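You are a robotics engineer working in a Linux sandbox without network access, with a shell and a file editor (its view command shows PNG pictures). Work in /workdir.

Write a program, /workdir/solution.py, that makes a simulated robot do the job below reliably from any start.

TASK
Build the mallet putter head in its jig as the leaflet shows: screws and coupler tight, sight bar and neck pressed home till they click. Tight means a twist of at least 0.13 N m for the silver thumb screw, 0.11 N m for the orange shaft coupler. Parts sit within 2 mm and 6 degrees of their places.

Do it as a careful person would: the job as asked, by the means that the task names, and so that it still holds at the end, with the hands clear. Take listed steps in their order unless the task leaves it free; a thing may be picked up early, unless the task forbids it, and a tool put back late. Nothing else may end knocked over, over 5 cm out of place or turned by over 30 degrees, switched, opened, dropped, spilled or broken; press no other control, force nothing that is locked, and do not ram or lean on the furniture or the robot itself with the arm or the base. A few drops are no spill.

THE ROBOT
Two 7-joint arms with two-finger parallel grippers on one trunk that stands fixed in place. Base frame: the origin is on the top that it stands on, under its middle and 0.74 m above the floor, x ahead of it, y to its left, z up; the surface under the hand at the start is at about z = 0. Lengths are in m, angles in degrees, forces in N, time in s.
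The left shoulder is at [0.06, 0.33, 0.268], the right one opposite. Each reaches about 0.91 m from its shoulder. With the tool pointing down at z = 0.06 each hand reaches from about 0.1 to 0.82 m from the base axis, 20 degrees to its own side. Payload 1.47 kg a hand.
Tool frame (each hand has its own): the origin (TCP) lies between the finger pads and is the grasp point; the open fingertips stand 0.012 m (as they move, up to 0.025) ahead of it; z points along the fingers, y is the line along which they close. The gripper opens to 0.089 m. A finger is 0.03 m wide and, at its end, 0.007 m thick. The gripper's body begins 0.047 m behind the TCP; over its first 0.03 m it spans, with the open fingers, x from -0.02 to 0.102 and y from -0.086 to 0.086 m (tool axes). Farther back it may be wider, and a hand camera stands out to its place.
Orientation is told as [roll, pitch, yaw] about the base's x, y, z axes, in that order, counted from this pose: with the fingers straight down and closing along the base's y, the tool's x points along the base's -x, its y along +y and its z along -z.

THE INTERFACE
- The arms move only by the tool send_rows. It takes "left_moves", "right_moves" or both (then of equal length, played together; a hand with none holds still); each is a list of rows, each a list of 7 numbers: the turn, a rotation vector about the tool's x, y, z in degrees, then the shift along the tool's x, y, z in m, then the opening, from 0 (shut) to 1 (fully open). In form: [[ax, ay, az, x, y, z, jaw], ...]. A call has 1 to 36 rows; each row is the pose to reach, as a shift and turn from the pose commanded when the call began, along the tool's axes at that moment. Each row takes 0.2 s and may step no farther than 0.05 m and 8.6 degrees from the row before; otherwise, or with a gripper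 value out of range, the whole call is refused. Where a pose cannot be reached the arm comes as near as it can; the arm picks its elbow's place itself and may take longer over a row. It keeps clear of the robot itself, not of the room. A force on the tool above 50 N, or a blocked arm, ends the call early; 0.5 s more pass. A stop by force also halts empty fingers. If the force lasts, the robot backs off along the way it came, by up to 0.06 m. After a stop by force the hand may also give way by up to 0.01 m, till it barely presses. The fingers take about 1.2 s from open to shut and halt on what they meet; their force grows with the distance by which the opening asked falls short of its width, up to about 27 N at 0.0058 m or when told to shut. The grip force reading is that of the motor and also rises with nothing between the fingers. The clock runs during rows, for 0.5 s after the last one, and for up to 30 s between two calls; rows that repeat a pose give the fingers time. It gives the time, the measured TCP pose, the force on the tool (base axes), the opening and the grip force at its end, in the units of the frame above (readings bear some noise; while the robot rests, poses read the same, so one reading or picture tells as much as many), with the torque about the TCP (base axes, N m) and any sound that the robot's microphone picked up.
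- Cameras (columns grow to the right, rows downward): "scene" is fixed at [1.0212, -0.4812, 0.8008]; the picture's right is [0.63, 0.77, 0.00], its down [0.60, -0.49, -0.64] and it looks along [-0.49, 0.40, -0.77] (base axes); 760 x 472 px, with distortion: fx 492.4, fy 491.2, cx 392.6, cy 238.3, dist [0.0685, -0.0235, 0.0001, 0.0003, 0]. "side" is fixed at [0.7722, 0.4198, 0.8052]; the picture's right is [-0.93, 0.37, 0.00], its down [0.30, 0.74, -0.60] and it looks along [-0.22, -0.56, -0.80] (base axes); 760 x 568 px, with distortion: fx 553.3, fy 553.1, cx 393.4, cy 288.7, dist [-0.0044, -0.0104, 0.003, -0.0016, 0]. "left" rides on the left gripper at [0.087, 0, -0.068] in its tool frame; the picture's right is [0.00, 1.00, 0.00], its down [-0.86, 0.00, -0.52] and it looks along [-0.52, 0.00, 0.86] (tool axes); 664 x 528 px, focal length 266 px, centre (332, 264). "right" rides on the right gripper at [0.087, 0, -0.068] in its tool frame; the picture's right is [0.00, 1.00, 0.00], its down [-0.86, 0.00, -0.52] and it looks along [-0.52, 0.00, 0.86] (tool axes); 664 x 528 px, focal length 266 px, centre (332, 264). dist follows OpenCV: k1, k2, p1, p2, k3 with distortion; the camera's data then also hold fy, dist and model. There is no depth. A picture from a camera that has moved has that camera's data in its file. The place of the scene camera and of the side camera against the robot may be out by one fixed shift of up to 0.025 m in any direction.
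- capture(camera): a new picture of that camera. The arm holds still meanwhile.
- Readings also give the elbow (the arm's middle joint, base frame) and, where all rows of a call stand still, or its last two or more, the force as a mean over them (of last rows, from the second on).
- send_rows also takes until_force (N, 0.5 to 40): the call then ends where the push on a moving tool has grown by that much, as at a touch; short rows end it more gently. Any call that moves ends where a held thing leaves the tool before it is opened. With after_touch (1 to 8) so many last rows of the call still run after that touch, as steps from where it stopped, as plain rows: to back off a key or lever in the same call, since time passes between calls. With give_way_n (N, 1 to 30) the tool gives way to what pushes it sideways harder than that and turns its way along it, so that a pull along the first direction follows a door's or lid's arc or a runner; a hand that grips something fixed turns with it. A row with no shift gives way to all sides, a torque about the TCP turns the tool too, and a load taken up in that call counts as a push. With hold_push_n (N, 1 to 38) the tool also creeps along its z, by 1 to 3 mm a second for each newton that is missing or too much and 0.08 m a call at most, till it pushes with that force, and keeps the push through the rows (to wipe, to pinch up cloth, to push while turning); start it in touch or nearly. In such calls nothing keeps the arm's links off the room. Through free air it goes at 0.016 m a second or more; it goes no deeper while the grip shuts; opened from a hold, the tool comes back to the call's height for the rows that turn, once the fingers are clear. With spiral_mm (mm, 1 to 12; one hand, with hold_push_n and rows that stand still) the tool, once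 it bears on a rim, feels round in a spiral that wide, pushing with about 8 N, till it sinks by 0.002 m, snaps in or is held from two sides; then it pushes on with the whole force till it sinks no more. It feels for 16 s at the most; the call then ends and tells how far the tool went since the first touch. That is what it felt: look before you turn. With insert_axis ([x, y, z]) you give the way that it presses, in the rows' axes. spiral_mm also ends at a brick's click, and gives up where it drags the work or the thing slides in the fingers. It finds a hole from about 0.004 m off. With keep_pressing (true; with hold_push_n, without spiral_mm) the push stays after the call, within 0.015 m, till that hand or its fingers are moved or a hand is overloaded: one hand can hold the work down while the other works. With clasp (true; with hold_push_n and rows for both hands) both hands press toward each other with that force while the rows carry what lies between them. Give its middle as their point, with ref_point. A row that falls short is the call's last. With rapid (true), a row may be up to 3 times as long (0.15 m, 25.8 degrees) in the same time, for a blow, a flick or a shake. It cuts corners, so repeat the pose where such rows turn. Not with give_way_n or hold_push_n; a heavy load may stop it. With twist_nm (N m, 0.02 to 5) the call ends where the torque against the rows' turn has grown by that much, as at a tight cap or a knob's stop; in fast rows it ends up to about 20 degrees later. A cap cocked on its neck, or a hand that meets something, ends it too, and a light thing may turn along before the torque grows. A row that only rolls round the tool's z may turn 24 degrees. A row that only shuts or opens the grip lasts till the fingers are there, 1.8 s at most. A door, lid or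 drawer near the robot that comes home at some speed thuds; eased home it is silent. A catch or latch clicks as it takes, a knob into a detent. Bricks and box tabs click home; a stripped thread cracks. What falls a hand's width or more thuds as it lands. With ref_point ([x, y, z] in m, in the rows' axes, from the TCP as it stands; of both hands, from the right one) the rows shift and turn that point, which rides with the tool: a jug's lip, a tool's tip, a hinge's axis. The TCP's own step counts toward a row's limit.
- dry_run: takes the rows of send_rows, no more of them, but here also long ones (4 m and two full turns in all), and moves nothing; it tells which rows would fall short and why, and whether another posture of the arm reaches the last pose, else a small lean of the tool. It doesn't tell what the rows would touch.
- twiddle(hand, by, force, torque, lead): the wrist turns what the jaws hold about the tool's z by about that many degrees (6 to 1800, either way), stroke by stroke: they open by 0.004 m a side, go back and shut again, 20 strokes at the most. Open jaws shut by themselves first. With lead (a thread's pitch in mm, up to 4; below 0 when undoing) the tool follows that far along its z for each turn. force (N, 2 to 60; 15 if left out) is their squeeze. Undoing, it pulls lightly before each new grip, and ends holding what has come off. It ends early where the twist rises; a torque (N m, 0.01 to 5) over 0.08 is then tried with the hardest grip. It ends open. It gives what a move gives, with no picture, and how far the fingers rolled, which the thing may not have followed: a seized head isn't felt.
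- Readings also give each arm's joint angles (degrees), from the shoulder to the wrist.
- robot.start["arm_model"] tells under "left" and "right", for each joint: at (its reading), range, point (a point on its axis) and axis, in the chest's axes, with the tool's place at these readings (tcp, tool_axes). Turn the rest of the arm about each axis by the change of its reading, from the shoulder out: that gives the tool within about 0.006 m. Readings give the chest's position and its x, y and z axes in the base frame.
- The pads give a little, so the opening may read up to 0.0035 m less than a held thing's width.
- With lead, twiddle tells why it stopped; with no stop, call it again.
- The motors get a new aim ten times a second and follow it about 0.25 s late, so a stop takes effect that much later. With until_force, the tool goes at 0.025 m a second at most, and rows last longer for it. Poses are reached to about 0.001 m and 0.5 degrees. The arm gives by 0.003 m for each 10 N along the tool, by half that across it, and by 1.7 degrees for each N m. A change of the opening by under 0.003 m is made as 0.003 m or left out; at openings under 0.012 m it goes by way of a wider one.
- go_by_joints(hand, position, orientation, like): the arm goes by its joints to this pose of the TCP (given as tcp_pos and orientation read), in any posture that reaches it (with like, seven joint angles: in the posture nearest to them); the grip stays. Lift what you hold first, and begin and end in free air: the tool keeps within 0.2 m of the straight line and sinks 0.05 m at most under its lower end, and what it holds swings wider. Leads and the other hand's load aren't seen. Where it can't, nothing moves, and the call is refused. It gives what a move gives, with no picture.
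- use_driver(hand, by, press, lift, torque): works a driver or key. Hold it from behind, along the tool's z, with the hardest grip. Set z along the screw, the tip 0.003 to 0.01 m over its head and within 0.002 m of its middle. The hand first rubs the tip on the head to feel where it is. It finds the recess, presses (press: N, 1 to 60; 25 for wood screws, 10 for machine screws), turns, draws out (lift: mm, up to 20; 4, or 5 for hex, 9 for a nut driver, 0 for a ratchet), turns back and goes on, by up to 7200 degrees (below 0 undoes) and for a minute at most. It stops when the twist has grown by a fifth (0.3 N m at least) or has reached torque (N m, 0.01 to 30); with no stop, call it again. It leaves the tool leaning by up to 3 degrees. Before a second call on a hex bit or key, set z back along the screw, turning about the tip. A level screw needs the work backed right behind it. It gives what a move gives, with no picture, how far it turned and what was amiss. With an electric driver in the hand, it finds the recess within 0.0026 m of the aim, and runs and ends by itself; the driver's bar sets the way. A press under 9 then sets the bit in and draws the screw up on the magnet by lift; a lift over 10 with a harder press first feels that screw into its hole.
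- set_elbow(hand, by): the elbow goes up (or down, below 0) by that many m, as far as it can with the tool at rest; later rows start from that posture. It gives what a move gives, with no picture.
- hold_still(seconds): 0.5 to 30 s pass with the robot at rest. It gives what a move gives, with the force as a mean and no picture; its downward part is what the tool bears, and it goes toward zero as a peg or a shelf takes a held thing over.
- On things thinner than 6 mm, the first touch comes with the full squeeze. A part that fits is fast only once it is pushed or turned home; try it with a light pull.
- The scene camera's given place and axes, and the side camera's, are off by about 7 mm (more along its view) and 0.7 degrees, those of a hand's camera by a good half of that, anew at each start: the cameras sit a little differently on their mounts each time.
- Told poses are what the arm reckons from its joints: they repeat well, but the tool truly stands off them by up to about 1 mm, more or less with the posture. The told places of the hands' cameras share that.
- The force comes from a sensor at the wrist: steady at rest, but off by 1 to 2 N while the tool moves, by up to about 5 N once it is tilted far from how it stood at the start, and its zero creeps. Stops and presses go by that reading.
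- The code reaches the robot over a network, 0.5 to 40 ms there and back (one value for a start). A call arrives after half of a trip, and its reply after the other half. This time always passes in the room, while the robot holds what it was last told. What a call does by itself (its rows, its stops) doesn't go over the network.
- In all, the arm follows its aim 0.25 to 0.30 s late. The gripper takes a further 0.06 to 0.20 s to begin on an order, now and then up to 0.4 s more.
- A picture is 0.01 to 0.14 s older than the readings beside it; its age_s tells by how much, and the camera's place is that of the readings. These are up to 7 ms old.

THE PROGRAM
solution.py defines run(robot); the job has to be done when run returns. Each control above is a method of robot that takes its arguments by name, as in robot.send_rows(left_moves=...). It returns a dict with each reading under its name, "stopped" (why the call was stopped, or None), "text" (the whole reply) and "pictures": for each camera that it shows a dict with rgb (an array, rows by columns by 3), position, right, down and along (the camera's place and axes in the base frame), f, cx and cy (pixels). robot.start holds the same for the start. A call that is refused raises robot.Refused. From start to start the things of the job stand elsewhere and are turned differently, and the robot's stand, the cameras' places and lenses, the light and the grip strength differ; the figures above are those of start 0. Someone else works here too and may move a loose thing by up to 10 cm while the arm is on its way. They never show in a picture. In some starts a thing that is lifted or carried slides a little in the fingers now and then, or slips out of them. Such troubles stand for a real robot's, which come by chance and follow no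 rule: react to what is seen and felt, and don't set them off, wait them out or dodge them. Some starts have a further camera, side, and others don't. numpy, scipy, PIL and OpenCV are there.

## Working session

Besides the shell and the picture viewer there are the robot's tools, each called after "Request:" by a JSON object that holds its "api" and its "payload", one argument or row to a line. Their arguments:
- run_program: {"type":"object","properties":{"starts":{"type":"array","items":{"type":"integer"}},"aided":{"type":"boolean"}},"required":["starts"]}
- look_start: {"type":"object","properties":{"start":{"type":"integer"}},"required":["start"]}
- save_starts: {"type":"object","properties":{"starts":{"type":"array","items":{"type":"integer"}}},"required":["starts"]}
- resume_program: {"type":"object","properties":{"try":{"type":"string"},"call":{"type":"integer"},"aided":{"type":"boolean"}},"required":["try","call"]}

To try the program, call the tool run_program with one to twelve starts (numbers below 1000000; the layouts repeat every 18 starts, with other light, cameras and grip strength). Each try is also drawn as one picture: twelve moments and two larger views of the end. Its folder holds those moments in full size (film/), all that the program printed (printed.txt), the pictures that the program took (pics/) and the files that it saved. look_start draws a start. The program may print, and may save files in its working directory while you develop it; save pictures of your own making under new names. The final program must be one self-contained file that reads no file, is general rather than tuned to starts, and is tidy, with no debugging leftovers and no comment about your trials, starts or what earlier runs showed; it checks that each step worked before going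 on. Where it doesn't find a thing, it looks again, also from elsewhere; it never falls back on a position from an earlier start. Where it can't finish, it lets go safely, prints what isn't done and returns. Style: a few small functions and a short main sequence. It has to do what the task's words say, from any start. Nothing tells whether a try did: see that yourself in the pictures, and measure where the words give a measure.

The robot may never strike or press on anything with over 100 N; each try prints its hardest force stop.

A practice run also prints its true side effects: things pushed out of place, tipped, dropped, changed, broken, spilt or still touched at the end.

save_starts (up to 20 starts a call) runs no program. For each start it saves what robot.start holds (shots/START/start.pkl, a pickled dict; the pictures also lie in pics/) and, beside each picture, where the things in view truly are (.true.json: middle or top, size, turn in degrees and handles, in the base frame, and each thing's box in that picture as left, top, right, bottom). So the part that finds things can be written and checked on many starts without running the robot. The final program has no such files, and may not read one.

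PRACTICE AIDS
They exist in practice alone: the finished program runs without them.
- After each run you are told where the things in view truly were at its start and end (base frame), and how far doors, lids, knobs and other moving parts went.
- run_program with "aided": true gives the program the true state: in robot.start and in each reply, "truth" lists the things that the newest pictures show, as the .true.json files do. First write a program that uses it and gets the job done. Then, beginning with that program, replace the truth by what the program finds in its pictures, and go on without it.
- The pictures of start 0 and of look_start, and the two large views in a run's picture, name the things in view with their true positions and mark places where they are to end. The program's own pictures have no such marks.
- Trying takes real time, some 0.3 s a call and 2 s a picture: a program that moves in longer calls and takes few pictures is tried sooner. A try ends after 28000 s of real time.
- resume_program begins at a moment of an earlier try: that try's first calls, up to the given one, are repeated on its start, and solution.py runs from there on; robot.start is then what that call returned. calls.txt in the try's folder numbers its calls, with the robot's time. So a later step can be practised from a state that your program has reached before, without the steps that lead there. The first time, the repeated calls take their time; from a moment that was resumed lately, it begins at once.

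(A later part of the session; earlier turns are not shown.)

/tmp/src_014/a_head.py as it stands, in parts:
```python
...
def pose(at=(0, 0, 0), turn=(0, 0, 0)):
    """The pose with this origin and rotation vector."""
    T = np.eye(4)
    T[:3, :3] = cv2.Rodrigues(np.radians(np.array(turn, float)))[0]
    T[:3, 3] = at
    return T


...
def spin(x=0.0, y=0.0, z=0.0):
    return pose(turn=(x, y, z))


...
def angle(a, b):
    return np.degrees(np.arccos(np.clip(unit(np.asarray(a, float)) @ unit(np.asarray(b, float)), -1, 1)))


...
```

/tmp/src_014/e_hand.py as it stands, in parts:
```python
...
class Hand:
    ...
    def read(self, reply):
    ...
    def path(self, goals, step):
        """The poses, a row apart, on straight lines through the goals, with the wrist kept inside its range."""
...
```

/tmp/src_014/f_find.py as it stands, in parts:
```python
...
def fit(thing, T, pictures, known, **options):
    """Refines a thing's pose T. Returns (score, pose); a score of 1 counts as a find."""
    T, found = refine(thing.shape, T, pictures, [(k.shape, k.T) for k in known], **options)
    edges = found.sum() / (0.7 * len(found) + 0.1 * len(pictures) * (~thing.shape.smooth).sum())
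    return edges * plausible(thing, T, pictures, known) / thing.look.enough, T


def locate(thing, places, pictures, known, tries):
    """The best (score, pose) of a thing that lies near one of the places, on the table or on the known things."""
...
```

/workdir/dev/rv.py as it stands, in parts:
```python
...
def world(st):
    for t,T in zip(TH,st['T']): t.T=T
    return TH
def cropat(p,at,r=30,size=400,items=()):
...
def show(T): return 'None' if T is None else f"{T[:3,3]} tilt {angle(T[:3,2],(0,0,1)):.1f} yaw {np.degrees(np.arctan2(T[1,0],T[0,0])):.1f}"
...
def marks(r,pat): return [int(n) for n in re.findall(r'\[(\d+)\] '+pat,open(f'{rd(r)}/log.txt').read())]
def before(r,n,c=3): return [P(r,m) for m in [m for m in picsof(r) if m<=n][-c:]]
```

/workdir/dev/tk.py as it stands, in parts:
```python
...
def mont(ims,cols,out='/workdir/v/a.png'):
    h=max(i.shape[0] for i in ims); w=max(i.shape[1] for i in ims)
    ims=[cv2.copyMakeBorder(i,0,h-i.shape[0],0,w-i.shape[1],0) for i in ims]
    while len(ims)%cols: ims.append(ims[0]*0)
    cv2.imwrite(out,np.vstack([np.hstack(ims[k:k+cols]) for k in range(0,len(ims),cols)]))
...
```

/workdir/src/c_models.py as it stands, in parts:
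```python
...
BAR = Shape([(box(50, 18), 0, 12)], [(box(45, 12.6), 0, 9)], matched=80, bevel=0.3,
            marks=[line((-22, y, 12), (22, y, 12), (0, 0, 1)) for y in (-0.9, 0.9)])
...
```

```bash
cd /workdir; cat > /tmp/a.py <<'E'
exec(open('/workdir/dev/rv.py').read())
for d in sorted(glob.glob('/workdir/runs/01[24]_*')):
  R=os.path.basename(d)
  for n in marks(R,'locate sight bar'):
    ps=before(R,n); W=world(ps[0].state); bar=W[12]; known=[t for t in W if t.T is not None and t is not bar]
    s,T=locate(bar,[bar.centre],ps,known,10); c=bar.shape.centre
    tr=[t for t in ps[-1].truth if 'sight' in t['name']][0]
    out=[]
    for a in (0,90,180,270):
        U=T@pose(c)@spin(x=a)@pose(-c); r=fit(bar,U,ps,known,reaches=(4,3,2,1.5)); out.append(f'{r[0]:.2f}({angle(r[1][:3,2],Z):.0f})')
    print(R,n,tr['tilt'],f'{s:.2f}',show(T),out)
    if R=='014_start34' and n<410:
        U=fit(bar,T@pose(c)@spin(x=180)@pose(-c),ps,known)[1]
        mont([cropat(p,bar.centre,33,440,[(BAR,V)]) for V in (T,U) for p in ps],3)
E
timeout 500 python3 /tmp/a.py
```

```text
012_start12 690 0 1.46 [623.42 307.27   9.78] tilt 1.0 yaw -92.9 ['1.46(1)', '0.58(89)', '0.96(179)', '0.35(87)']
012_start3 536 180 1.14 [493.68 374.38  12.12] tilt 178.9 yaw 7.8 ['1.14(179)', '0.56(87)', '0.85(1)', '0.90(93)']
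012_start9 561 0 1.24 [539.2  159.65   8.46] tilt 0.9 yaw 0.0 ['1.23(1)', '0.02(79)', '1.16(179)', '0.03(87)']
014_start12 482 0 1.59 [623.59 307.39   9.44] tilt 1.4 yaw -93.0 ['1.59(1)', '0.59(87)', '0.99(178)', '0.35(85)']
014_start20 442 0 1.36 [498.25 407.82   9.01] tilt 0.7 yaw -20.0 ['1.36(1)', '0.60(87)', '0.88(179)', '0.42(87)']
014_start25 398 0 1.51 [586.89 389.77   9.3 ] tilt 0.8 yaw -120.2 ['1.51(1)', '0.46(90)', '1.01(179)', '0.04(90)']
014_start26 484 0 1.63 [614.33 177.83   8.4 ] tilt 1.2 yaw 31.4 ['1.62(1)', '0.10(82)', '0.99(178)', '0.39(89)']
014_start26 510 0 1.62 [613.5  179.44   9.55] tilt 0.6 yaw 33.0 ['1.62(1)', '0.94(77)', '1.04(179)', '0.66(94)']
014_start26 524 0 1.56 [655.67 435.34  -0.2 ] tilt 0.6 yaw 32.9 ['1.56(1)', '0.55(88)', '0.89(179)', '0.55(92)']
014_start28 394 180 1.19 [447.86 202.24  11.67] tilt 177.9 yaw 83.1 ['1.19(178)', '0.12(85)', '0.90(3)', '0.95(95)']
014_start31 592 0 1.50 [565.72 365.87   9.37] tilt 0.3 yaw 102.8 ['1.50(0)', '0.29(81)', '1.06(179)', '0.65(86)']
014_start34 405 90 1.46 [582.93  91.56   9.32] tilt 94.5 yaw 179.0 ['1.46(94)', '0.92(170)', '1.43(86)', '0.64(9)']
014_start34 470 180 0.87 [ 505.83 -479.77   12.08] tilt 179.9 yaw 89.9 ['0.87(180)', '0.04(84)', '0.75(0)', '0.40(94)']
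014_start35 496 0 1.70 [569.52 298.02   9.48] tilt 0.2 yaw -29.5 ['1.69(0)', '0.56(89)', '1.01(180)', '0.09(85)']
```

View /workdir/v/a.png

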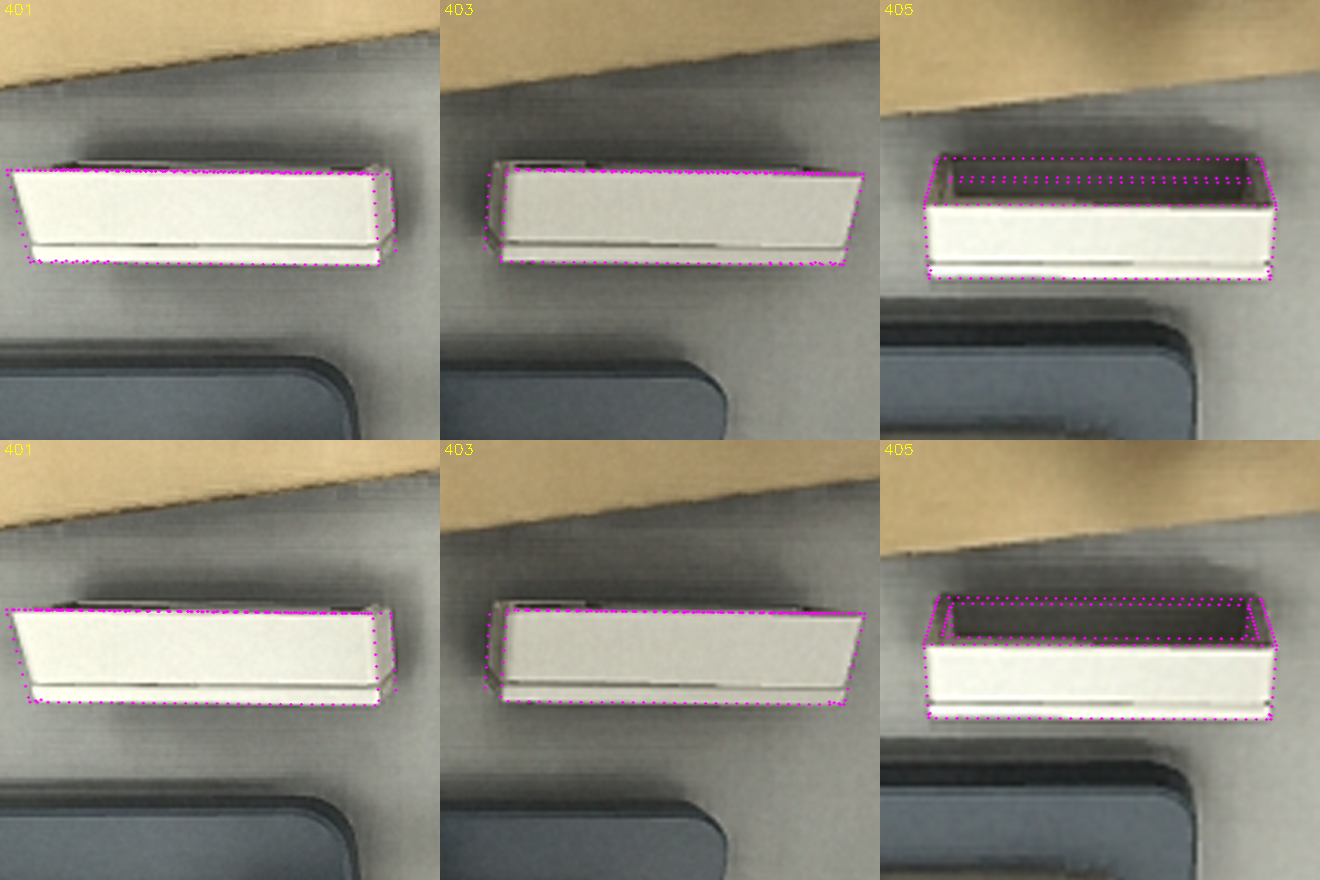

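```bash
cd /workdir; wc -l src/*.py; cat dev/build.sh; nproc; free -g
```

```text
   78 src/a_head.py
  126 src/b_shape.py
   64 src/c_models.py
  106 src/c_things.py
  176 src/d_vision.py
  133 src/e_hand.py
  182 src/f_find.py
  110 src/g_grip.py
  404 src/h_job.py
   11 src/z_run.py
 1390 total
#!/bin/bash
# usage: build.sh [dev/harness.py extra.py ...]   (no args = final build)
cd /workdir; cat src/[a-z]_*.py "$@" > solution.py
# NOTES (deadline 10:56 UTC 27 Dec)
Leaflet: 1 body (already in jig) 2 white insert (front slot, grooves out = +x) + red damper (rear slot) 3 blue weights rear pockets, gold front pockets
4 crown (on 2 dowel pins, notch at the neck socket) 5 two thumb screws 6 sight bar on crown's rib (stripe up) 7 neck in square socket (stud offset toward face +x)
8 ferrule over stud 9 coupler (KNURL DOWN, thin sleeve with bore up).
2
               total        used        free      shared  buff/cache   available
Mem:               3           0           3           0           0           3
Swap:              0           0           0
```

```bash
cd /workdir; cat src/a_head.py src/b_shape.py src/c_models.py src/c_things.py
```

```text
"""Builds the mallet putter head in its jig.

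Every thing has a small solid model whose edges are fitted to the hand cameras' pictures. A part that lies on its
side or upside down is turned by passing it from hand to hand. Lengths are in mm, angles in degrees, and poses are
4 x 4 matrices in the base frame unless a name says otherwise.
"""
import collections
import contextlib
import copy
import functools
import itertools
import operator
import re

import cv2
import numpy as np
from scipy.spatial.transform import Rotation

inv, norm, first = np.linalg.inv, np.linalg.norm, operator.itemgetter(0)


class Failed(Exception):
    """A step that did not work."""


class Lost(Failed):
    """A part that is nowhere to be seen."""


# ---------------------------------------------------------------------------------------------------------- poses

def pose(at=(0, 0, 0), turn=(0, 0, 0)):
    """The pose with this origin and rotation vector."""
    T = np.eye(4)
    T[:3, :3] = cv2.Rodrigues(np.radians(np.array(turn, float)))[0]
    T[:3, 3] = at
    return T


def shift(x=0.0, y=0.0, z=0.0):
    return pose((x, y, z))


def spin(x=0.0, y=0.0, z=0.0):
    return pose(turn=(x, y, z))


def turn_of(T):
    return Rotation.from_matrix(T[:3, :3]).as_rotvec(degrees=True)


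def moved(T, points):
    return points @ T[:3, :3].T + T[:3, 3]


def placed(T, at):
    """The same orientation with its origin somewhere else."""
    T = T.copy()
    T[:3, 3] = at
    return T


def unit(v):
    return v / (norm(v, axis=-1, keepdims=True) + 1e-12)


def angle(a, b):
    return np.degrees(np.arccos(np.clip(unit(np.asarray(a, float)) @ unit(np.asarray(b, float)), -1, 1)))


def levelled(T):
    """The pose turned by the least angle that brings one of its axes upright."""
    up = max((*T[:3, :3].T, *-T[:3, :3].T), key=lambda axis: axis[2])
    return placed(pose(turn=unit(np.cross(up, Z)) * angle(up, Z)) @ T, T[:3, 3])


AS_IS, DOWN, (X, Y, Z) = np.eye(4), spin(y=180), np.eye(3)


# --------------------------------------------------------------------------------------------------------- shapes

def disc(diameter, x=0.0, y=0.0):
    a = np.radians(np.arange(0, 360, 9))
    return np.c_[x + diameter / 2 * np.cos(a), y + diameter / 2 * np.sin(a)]


def rect(x0, x1, y0, y1):
    return np.array([(x0, y0), (x1, y0), (x1, y1), (x0, y1)], float)


def box(length, width, x=0.0, y=0.0):
    return rect(x - length / 2, x + length / 2, y - width / 2, y + width / 2)


def rounded(outline, radius):
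    """An anticlockwise outline with its outer corners rounded."""
    outline, points = np.array(outline, float), []
    for a, b, c in zip(np.roll(outline, 1, 0), outline, np.roll(outline, -1, 0)):
        start = np.arctan2(*(b - a)[::-1]) - np.pi / 2
        sweep = (np.arctan2(*(c - b)[::-1]) - np.pi / 2 - start) % (2 * np.pi)
        arc = start + np.linspace(0, sweep, 7)
        centre = b - radius / np.cos(sweep / 2) * np.array([np.cos(arc[3]), np.sin(arc[3])])
        points += list(centre + radius * np.c_[np.cos(arc), np.sin(arc)]) if sweep < np.pi else [b]
    return np.array(points)


def prism_edges(outline, z0, z1, step):
    """Samples of an upright prism's edges as rows of point, direction, two face normals and a 'smooth' flag."""
    rows, up = [], np.array([0, 0, 1.0])
    corners = np.c_[outline, np.zeros(len(outline))]
    sides = np.roll(corners, -1, 0) - corners
    normals = np.cross(unit(sides), up)
    ends = np.cumsum(norm(sides, axis=1))
    for s in np.arange(step / 2, ends[-1], step):
        k = np.searchsorted(ends, s)
        point = corners[k] + sides[k] - unit(sides[k]) * (ends[k] - s)
        rows += [[*(point + up * z), *unit(sides[k]), *normals[k], *(up * way), 0] for z, way in ((z0, -1), (z1, 1))]
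    count = int((z1 - z0) / step + 0.5)
    for corner, before, after in zip(corners, np.roll(normals, 1, 0), normals):
        for z in z0 + (np.arange(count) + 0.5) * (z1 - z0) / max(count, 1):
            rows.append([*(corner + up * z), *up, *before, *after, before @ after > 0.9])
    return np.array(rows)


def line(start, end, normal):
    """Edge samples of a line that is drawn on a flat face."""
    along = np.subtract(end, start)
    points = np.linspace(start, end, int(norm(along) / 1.5))
    return [[*point, *unit(along), *normal, *normal, 0, *normal] for point in points]


def ring(diameter, z):
    """Edge samples of a line that runs round a cylinder."""
    return [[x * diameter / 2, y * diameter / 2, z, -y, x, 0, x, y, 0, x, y, 0, 0, x, y, 0] for x, y in disc(2)]


class Shape:
    """Upright prisms (outline, z0, z1) less the cuts, with lines marked on them and bevelled edges."""
    CELL = 0.5

    def __init__(self, solids, cuts=(), marks=(), step=1.5, matched=60, bevel=0.0):
        corners = np.array([(*p, z) for outline, *zs in solids for p in outline for z in zs])
        self.low, self.high = corners.min(0), corners.max(0)
        self.centre, self.radius = (self.low + self.high) / 2, norm(self.high - self.low) / 2
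        self.corners, self.matched = corners, matched
        self.cells = np.zeros(np.ceil((self.high - self.low) / self.CELL).astype(int) + 4, bool)
        for fill, prisms in ((True, solids), (False, cuts)):
            for prism in prisms:
                self._paint(fill, *prism)
        rows = [self._real_edges(prism_edges(*prism, step)) for prism in (*solids, *cuts)]
        rows = np.vstack(rows + list(marks))
        self.points, self.along, self.face1, self.face2, self.smooth, self.out = np.split(rows, [3, 6, 9, 12, 13], 1)
        self.smooth = self.smooth[:, 0] > 0
        self.lifted = self.points + 0.5 * self.out
        self.points -= 0.7 * bevel * self.out * ((self.face1 * self.out).sum(1, keepdims=True) < 0.9)
        inner = self.cells.copy()
        for axis, way in itertools.product(range(3), (-1, 1)):
            inner &= np.roll(self.cells, way, axis)
        skin = (np.argwhere(self.cells & ~inner) - 1.5) * self.CELL + self.low
        skin = skin[np.unique(np.floor(skin / 1.5) @ [1e6, 1e3, 1], return_index=True)[1]]
        self.skin = np.vstack([skin, self.points[~self.smooth]])

    def _paint(self, fill, outline, z0, z1):
        mask = np.zeros((self.cells.shape[0] * 4, self.cells.shape[1] * 4), np.uint8)
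        cv2.fillPoly(mask, [np.int32(((outline - self.low[:2]) / self.CELL + 2) * 4)[:, ::-1].copy()], 1)
        k0, k1 = (max(round((z - self.low[2]) / self.CELL) + 2, 0) for z in (z0, z1))
        self.cells[mask[2::4, 2::4] > 0, k0:k1] = fill

    def _real_edges(self, rows):
        """Keeps the samples that lie on an edge of the whole solid, and adds the direction in which air lies."""
        point, _, a, b, smooth = np.split(rows, [3, 6, 9, 12], 1)
        ways = np.array([a + b, a - b, b - a, -a - b])
        free = ~self.holds(point + 0.8 * ways)
        out = (ways * free[..., None]).sum(0)
        real = np.where(smooth[:, 0] > 0, free[0] & ~free[3], free.sum(0) % 2 == 1)
        return np.c_[rows, np.where(smooth > 0, a, unit(out))][real]

    def holds(self, points):
        index = np.clip((points - self.low) / self.CELL + 2, 0, np.array(self.cells.shape) - 1).astype(int)
        return self.cells[index[..., 0], index[..., 1], index[..., 2]]

    def hides(self, points, eye):
        """Which of these points the solid hides from the eye, all in the shape's own frame."""
        ways = unit(eye - points)
        nearest = ((self.centre - points) * ways).sum(1)
        test = np.flatnonzero(norm(points + ways * nearest[:, None] - self.centre, axis=1) < self.radius)
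        enter = np.maximum(nearest[test] - self.radius, 0)
        steps = enter[:, None] + np.linspace(0.15, 1, 20) ** 2 * min(2 * self.radius, 80)
        hidden = np.zeros(len(points), bool)
        hidden[test] = self.holds(points[test, None] + ways[test, None] * steps[..., None]).any(1)
        return hidden

    def seen_from(self, eye):
        """The indices of the edge samples that show from a point of the shape's own frame."""
        ways = eye - self.points
        front1, front2 = (ways * self.face1).sum(1) > 0, (ways * self.face2).sum(1) > 0
        index = np.flatnonzero(np.where(self.smooth, front1 != front2, (unit(ways) * self.out).sum(1) > -0.7))
        return index[~self.hides(self.lifted[index], eye)]

    @functools.cache
    def few_seen(self, way):
        """A fixed number of the edge samples that show from this direction."""
        index = self.seen_from(self.centre + 250 * unit(np.array(way)))
        return index[np.linspace(0, len(index) - 1, self.matched).astype(int)]

# The jig's frame lies on the table under its middle, with x toward the putter's face.
TOP = 31
HEAD = [(40, -54), (40, 54), (-9.7, 54), (-46, 31.1), (-46, -31.1), (-9.7, -54)]
BLUE_POCKETS, GOLD_POCKETS = ((-31, -17), (-31, 17)), ((12, -40), (12, 40))
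SCREW_HOLES, PINS = ((-13, -35), (-13, 35)), ((-40.6, 0), (31, -43))
JIG = Shape([(rounded(rect(-69.9, 69.9, -84.9, 84.9), 8), 0, 10.4), (rounded(rect(-58, 58, -69, 69), 5), 10.4, 20),
             (rounded(HEAD, 5) * 0.997, 20, TOP), *((disc(3.6, *at), TOP, 35) for at in PINS)],
            [*((disc(17.5, *at), 14, TOP) for at in BLUE_POCKETS + GOLD_POCKETS),
             *((disc(5.6, *at), 14, TOP) for at in SCREW_HOLES), (rect(40, 60, -32, 32), 10.4, 20),
             (rect(22.55, 28.95, -29.9, 29.9), 14, TOP), (rect(31.3, 37.8, -29.9, 29.9), 14, TOP),
             (rect(37, 41, -25.1, 25.1), 14, TOP), (rect(26.3, 35.7, 37.3, 48.7), 14, TOP)], step=2,
            matched=150)

WEIGHT_BOARD = Shape([(box(169.4, 269.4), 0, 9), (box(89.5, 89.5, -20, -40), 9, 13.5),
                      *((box(55, 7.5, -32.7, y), 9, 16) for y in (42, 92)),
                      *((box(20.5, 73.5, 56.4, y), 9, 13) for y in (-45, 45))],
                     [*((box(9.6, 60, 56.4, y), 9, 13) for y in (-45, 45)),
                      *((disc(17.5, x, y), 9, 13.5) for x in (-45, 5) for y in (-65, -15))], step=2, matched=120)
NECK_BOARD = Shape([(box(149.3, 199.3), 0, 9), *((box(24, 24, x, -70), 9, 20) for x in (-30, 40)),
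                    (box(28, 28, -40), 9, 24), (box(40, 6.5, 40), 9, 14),
                    *((disc(7, x, 65), 9, 21) for x in (-34.5, 41))],
                   [(box(9.4, 11.4, -40), 10, 24), *((disc(5.6, x, -70), 10, 20) for x in (-30, 40))],
                   step=2, matched=120)

# A part's frame lies in its underside, with the jig's axes when the part is in its place.
INSERT = Shape([(box(5, 58), 0, 16), (rect(2.5, 5.5, -24.4, 24.4), 0, 16)], bevel=0.2)
DAMPER = Shape([(box(5, 58), 0, 16)], bevel=0.2)
WEIGHT = Shape([(disc(15.8), 0, 16)], step=1, bevel=0.9)
CROWN = Shape([(rounded(HEAD, 5) * 0.998, 0, 3.8), (rect(-28, 16, -5.8, 5.8), 3.8, 12)],
              [(rect(22.4, 45, 33.4, 60), 0, 3.8), *((disc(6, *at), 0, 3.8) for at in SCREW_HOLES + PINS)], matched=80)
SCREW = Shape([(disc(4.5), 0, 9), (disc(9.6), 9, 18.4), (disc(19.4), 18.4, 26.5)], step=1, matched=80, bevel=0.3)
BAR = Shape([(box(50, 18), 0, 12)], [(box(45, 12.6), 0, 9)], matched=80, bevel=0.3,
            marks=[line((-22, y, 12), (22, y, 12), (0, 0, 1)) for y in (-0.9, 0.9)])
NECK = Shape([(box(8, 10), 0, 13), (box(11.5, 13.4), 13, 38), (rect(-5.75, 18.4, -6.7, 6.7), 38, 46),
              (disc(14.6, 12), 46, 50.6), (disc(8.6, 12), 50.6, 69), (disc(7.9, 12), 69, 79)], step=1, matched=80)
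FERRULE = Shape([(disc(14.6), 0, 18)], [(disc(9.8), 0, 18)], step=1, bevel=0.3,
                marks=[ring(14.6, z) for z in (3.6, 14.4)])
COUPLER = Shape([(disc(19), 0, 17.7), (disc(14.2), 17.7, 33.7)], [(disc(8.6), 22, 33.7)], step=1, matched=80, bevel=0.3)

# The open fingers as their own camera sees them, in the tool's frame turned about its x.
FINGERS = Shape([(rounded(rect(-half, half, back, tip), 2.5), *sorted((side * y0, side * y1))) for side in (-1, 1)
                 for half, back, tip, y0, y1 in ((14.6, -26.5, 10.1, 44.75, 46.7), (16, -6.9, 10.4, 46.7, 51.4))],
                step=0.7)
OPEN = 88.7
MOUNT = placed(spin(y=-31.15) @ spin(z=90), (87, 0, -68))


def fingertip(opening):
    """How far the fingertips stand ahead of the TCP."""
    return np.sqrt(55 ** 2 - (opening / 2 - 9) ** 2) - 29.7


@functools.cache
def gripper_boxes(opening, shut=OPEN):
    """The gripper as boxes in the tool's frame: fingers on their way to shut, links, body, wrist and camera."""
    y, inner, tip = opening / 2, min(opening, shut) / 2, fingertip(min(opening, shut))
    finger = [[(-15.5, inner, tip - 18), (15.5, y + 7, tip)], [(-15.5, inner, tip - 40), (15.5, y + 9, tip - 18)],
              [(-17, y + 3, tip - 58), (17, y + 22, tip - 36)], [(-12, y, -80), (12, 0.45 * y + 66, tip - 54)]]
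    mirrored = [[(x0, -y1, z0), (x1, -y0, z1)] for (x0, y0, z0), (x1, y1, z1) in finger]
    body = [[(-26, -52, -80), (26, 52, -47)], [(-58, -52, -160), (60, 52, -76)], [(-55, -55, -300), (55, 55, -150)],
            [(55, -22, -112), (112, 22, -56)]]
    return np.array(finger + mirrored + body, float)



# --------------------------------------------------------------------------------------------------------- things

# A look is the middle and the spread of log(red / green), log(green / blue) and log(brightness) against the table's,
# and the quality of fit that counts as a find for that material.
Look = collections.namedtuple('Look', 'colour spread enough')
BLUE, GOLD = Look((-0.7, -0.6, -0.7), (0.4, 0.4, 1.5), 0.55), Look((0.22, 0.9, -0.5), (0.25, 0.4, 1.5), 0.55)
RED, ORANGE = Look((0.83, 0.12, -0.8), (0.35, 0.2, 1.5), 0.55), Look((0.75, 0.62, -0.6), (0.3, 0.3, 1.5), 0.47)
GREEN, BLACK = Look((-0.5, 0.27, -1), (0.3, 0.25, 1.5), 0.47), Look((0.03, 0.1, -1.3), (0.2, 0.4, 0.6), 0.47)
WHITE, SILVER = Look((0, 0, 0.3), (0.12, 0.13, 0.6), 0.57), Look((0, 0.02, -0.2), (0.12, 0.15, 0.8), 0.55)
SHINY = Look((0.04, 0.07, -0.25), (0.14, 0.18, 0.8), 0.42)
WOOD, GREY = Look((0.12, 0.21, 0), (0.1, 0.09, 1), 0.44), Look((0.05, 0.08, -0.8), (0.12, 0.17, 0.4), 0.38)
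ROLLS = [spin(z=a) for a in range(0, 360, 15)]
ROLLS_AND_FLIPS = ROLLS + [roll @ spin(y=180) for roll in ROLLS]


def leaning(rests, axis, leans=(0, 15)):
    return [pose(turn=axis * lean) @ rest for lean in leans for rest in rests]


ANY_REST = leaning([spin(y=a) for a in range(0, 360, 30)], X, (0, 20, -20))


class Thing:
    """Something on the table. T is its pose, or None while that is not known; 'near' is where to look for it first."""
    holds = ()

    def __init__(self, name, shape, look, rests=(AS_IS,)):
        self.name, self.shape, self.look, self.rests, self.T, self.near = name, shape, look, rests, None, None

    @property
    def skin(self):
        return moved(self.T, self.shape.skin)

    @property
    def centre(self):
        return moved(self.T, self.shape.centre)

    def lose(self, near):
        self.T, self.near = None, near

    def nearness(self, places):
        """1 where a lost thing is expected, falling toward 0 far from there."""
        if self.T is not None or self.near is None:
            return 1
        return 1 / (1 + (np.maximum(norm(places[..., :2] - self.near[:2], axis=-1) - 120, 0) / 70) ** 3)


class Part(Thing):
    """A loose thing that goes to a seat on its base.

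    A hold is (closing axis, width, point between the pads); only the first one lets a hand put the part in.
    The part meets the rim of its seat at the height 'rim' above it and slides down to the height 'catch'. From there
    it is pressed till it clicks, or turned to a torque if it has one. Then it is 'home'.
    """

    def __init__(self, name, shape, look, rests, symmetries, holds, base, seat, rim, catch=0.0, torque=0.0):
        super().__init__(name, shape, look, rests)
        self.symmetries = [pose(shape.centre) @ turn @ pose(-shape.centre) for turn in symmetries]
        self.holds, self.base, self.offset, self.rim, self.catch, self.torque = holds, base, seat, rim, catch, torque
        self.home = self.jammed = False

    @property
    def seat(self):
        return self.base.T @ pose(self.offset)

    @property
    def height(self):
        """How far the part stands above its place; infinite unless it has entered its seat."""
        if self.T is None:
            return np.inf
        x, y, z = moved(inv(self.seat), self.centre) - self.shape.centre
        askew = min(norm(turn_of(inv(self.seat) @ self.T @ symmetry)) for symmetry in self.symmetries)
        return z if np.hypot(x, y) < 3 and askew < 13 and z < max(self.rim - 2, self.catch + 2) else np.inf


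def make_things():
    """The jig, the two boards, and the parts in the leaflet's order."""
    jig = Thing('jig', JIG, SILVER)
    round_rests, half_turn = (AS_IS, spin(y=90)), (AS_IS, spin(z=180))
    insert = Part('face insert', INSERT, WHITE, leaning((*round_rests, spin(y=-90)), X, (0, 15, -15)), [AS_IS],
                  [(X, 8, (1.5, 0, 13)), (Y, 58, (0, 0, 8))], jig, (34.55, 0, 15), 16)
    damper = Part('damper', DAMPER, RED, leaning(round_rests, X), half_turn,
                  [(X, 5, (0, 0, 13)), (Y, 58, (0, 0, 8))], jig, (25.75, 0, 15), 16)
    weights = [Part(name, WEIGHT, look, round_rests, ROLLS_AND_FLIPS, [(Y, 16, (0, 0, 13)), (Z, 16, (0, 0, 8))],
                    jig, (*at, 15), 16)
               for name, look, pockets in (('blue weight', BLUE, BLUE_POCKETS), ('gold weight', GOLD, GOLD_POCKETS))
               for at in pockets]
    crown = Part('crown', CROWN, GREEN, [AS_IS] + [inv(roll) @ spin(x=11) @ roll for roll in ROLLS[::3]], [AS_IS],
                 [(Y, 12, (-4, 0, 10))], jig, (0, 0, TOP), 4)
    screws = [Part('thumb screw', SCREW, SHINY, [spin(y=a) for a in (0, 67, 97, 180)], ROLLS,
                   [(Y, 19.4, (0, 0, 22.3)), (Y, 9.6, (0, 0, 12)), (Z, 26.5, (0, 0, 13.2))],
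                   jig, (*at, 26), 9, 5.5, 0.13)
              for at in SCREW_HOLES]
    bar = Part('sight bar', BAR, WHITE, leaning((AS_IS, spin(x=90), spin(x=180)), Y), half_turn,
               [(Y, 18, (0, 0, 8)), (X, 50, (0, 0, 6))], crown, (-6, 0, 4), 8, 2)
    neck = Part('neck', NECK, GREY, (AS_IS, spin(x=90), spin(x=-90)), [AS_IS],
                [(Y, 13.6, (-3, 0, 39)), (X, 11.5, (0, 0, 20)), (Y, 13.4, (0, 0, 20))], jig, (31, 43, 18.3), 13, 2)
    ferrule = Part('ferrule', FERRULE, BLACK, round_rests, ROLLS_AND_FLIPS,
                   [(Y, 14.6, (0, 0, 14)), (Z, 18, (0, 0, 9))], neck, (12, 0, 50.6), 28.4)
    coupler = Part('coupler', COUPLER, ORANGE, [spin(y=a) for a in (0, 73, 90, 105, 180)], ROLLS,
                   [(Y, 19, (0, 0, 15)), (Y, 19, (0, 0, 4)), (Y, 14.2, (0, 0, 26)), (Z, 33.7, (0, 0, 16.8))],
                   neck, (12, 0, 68.6), 10.4, 5.5, 0.11)
    return [jig, Thing('weight board', WEIGHT_BOARD, WOOD), Thing('neck board', NECK_BOARD, WOOD),
            insert, damper, *weights, crown, *screws, bar, neck, ferrule, coupler]
```

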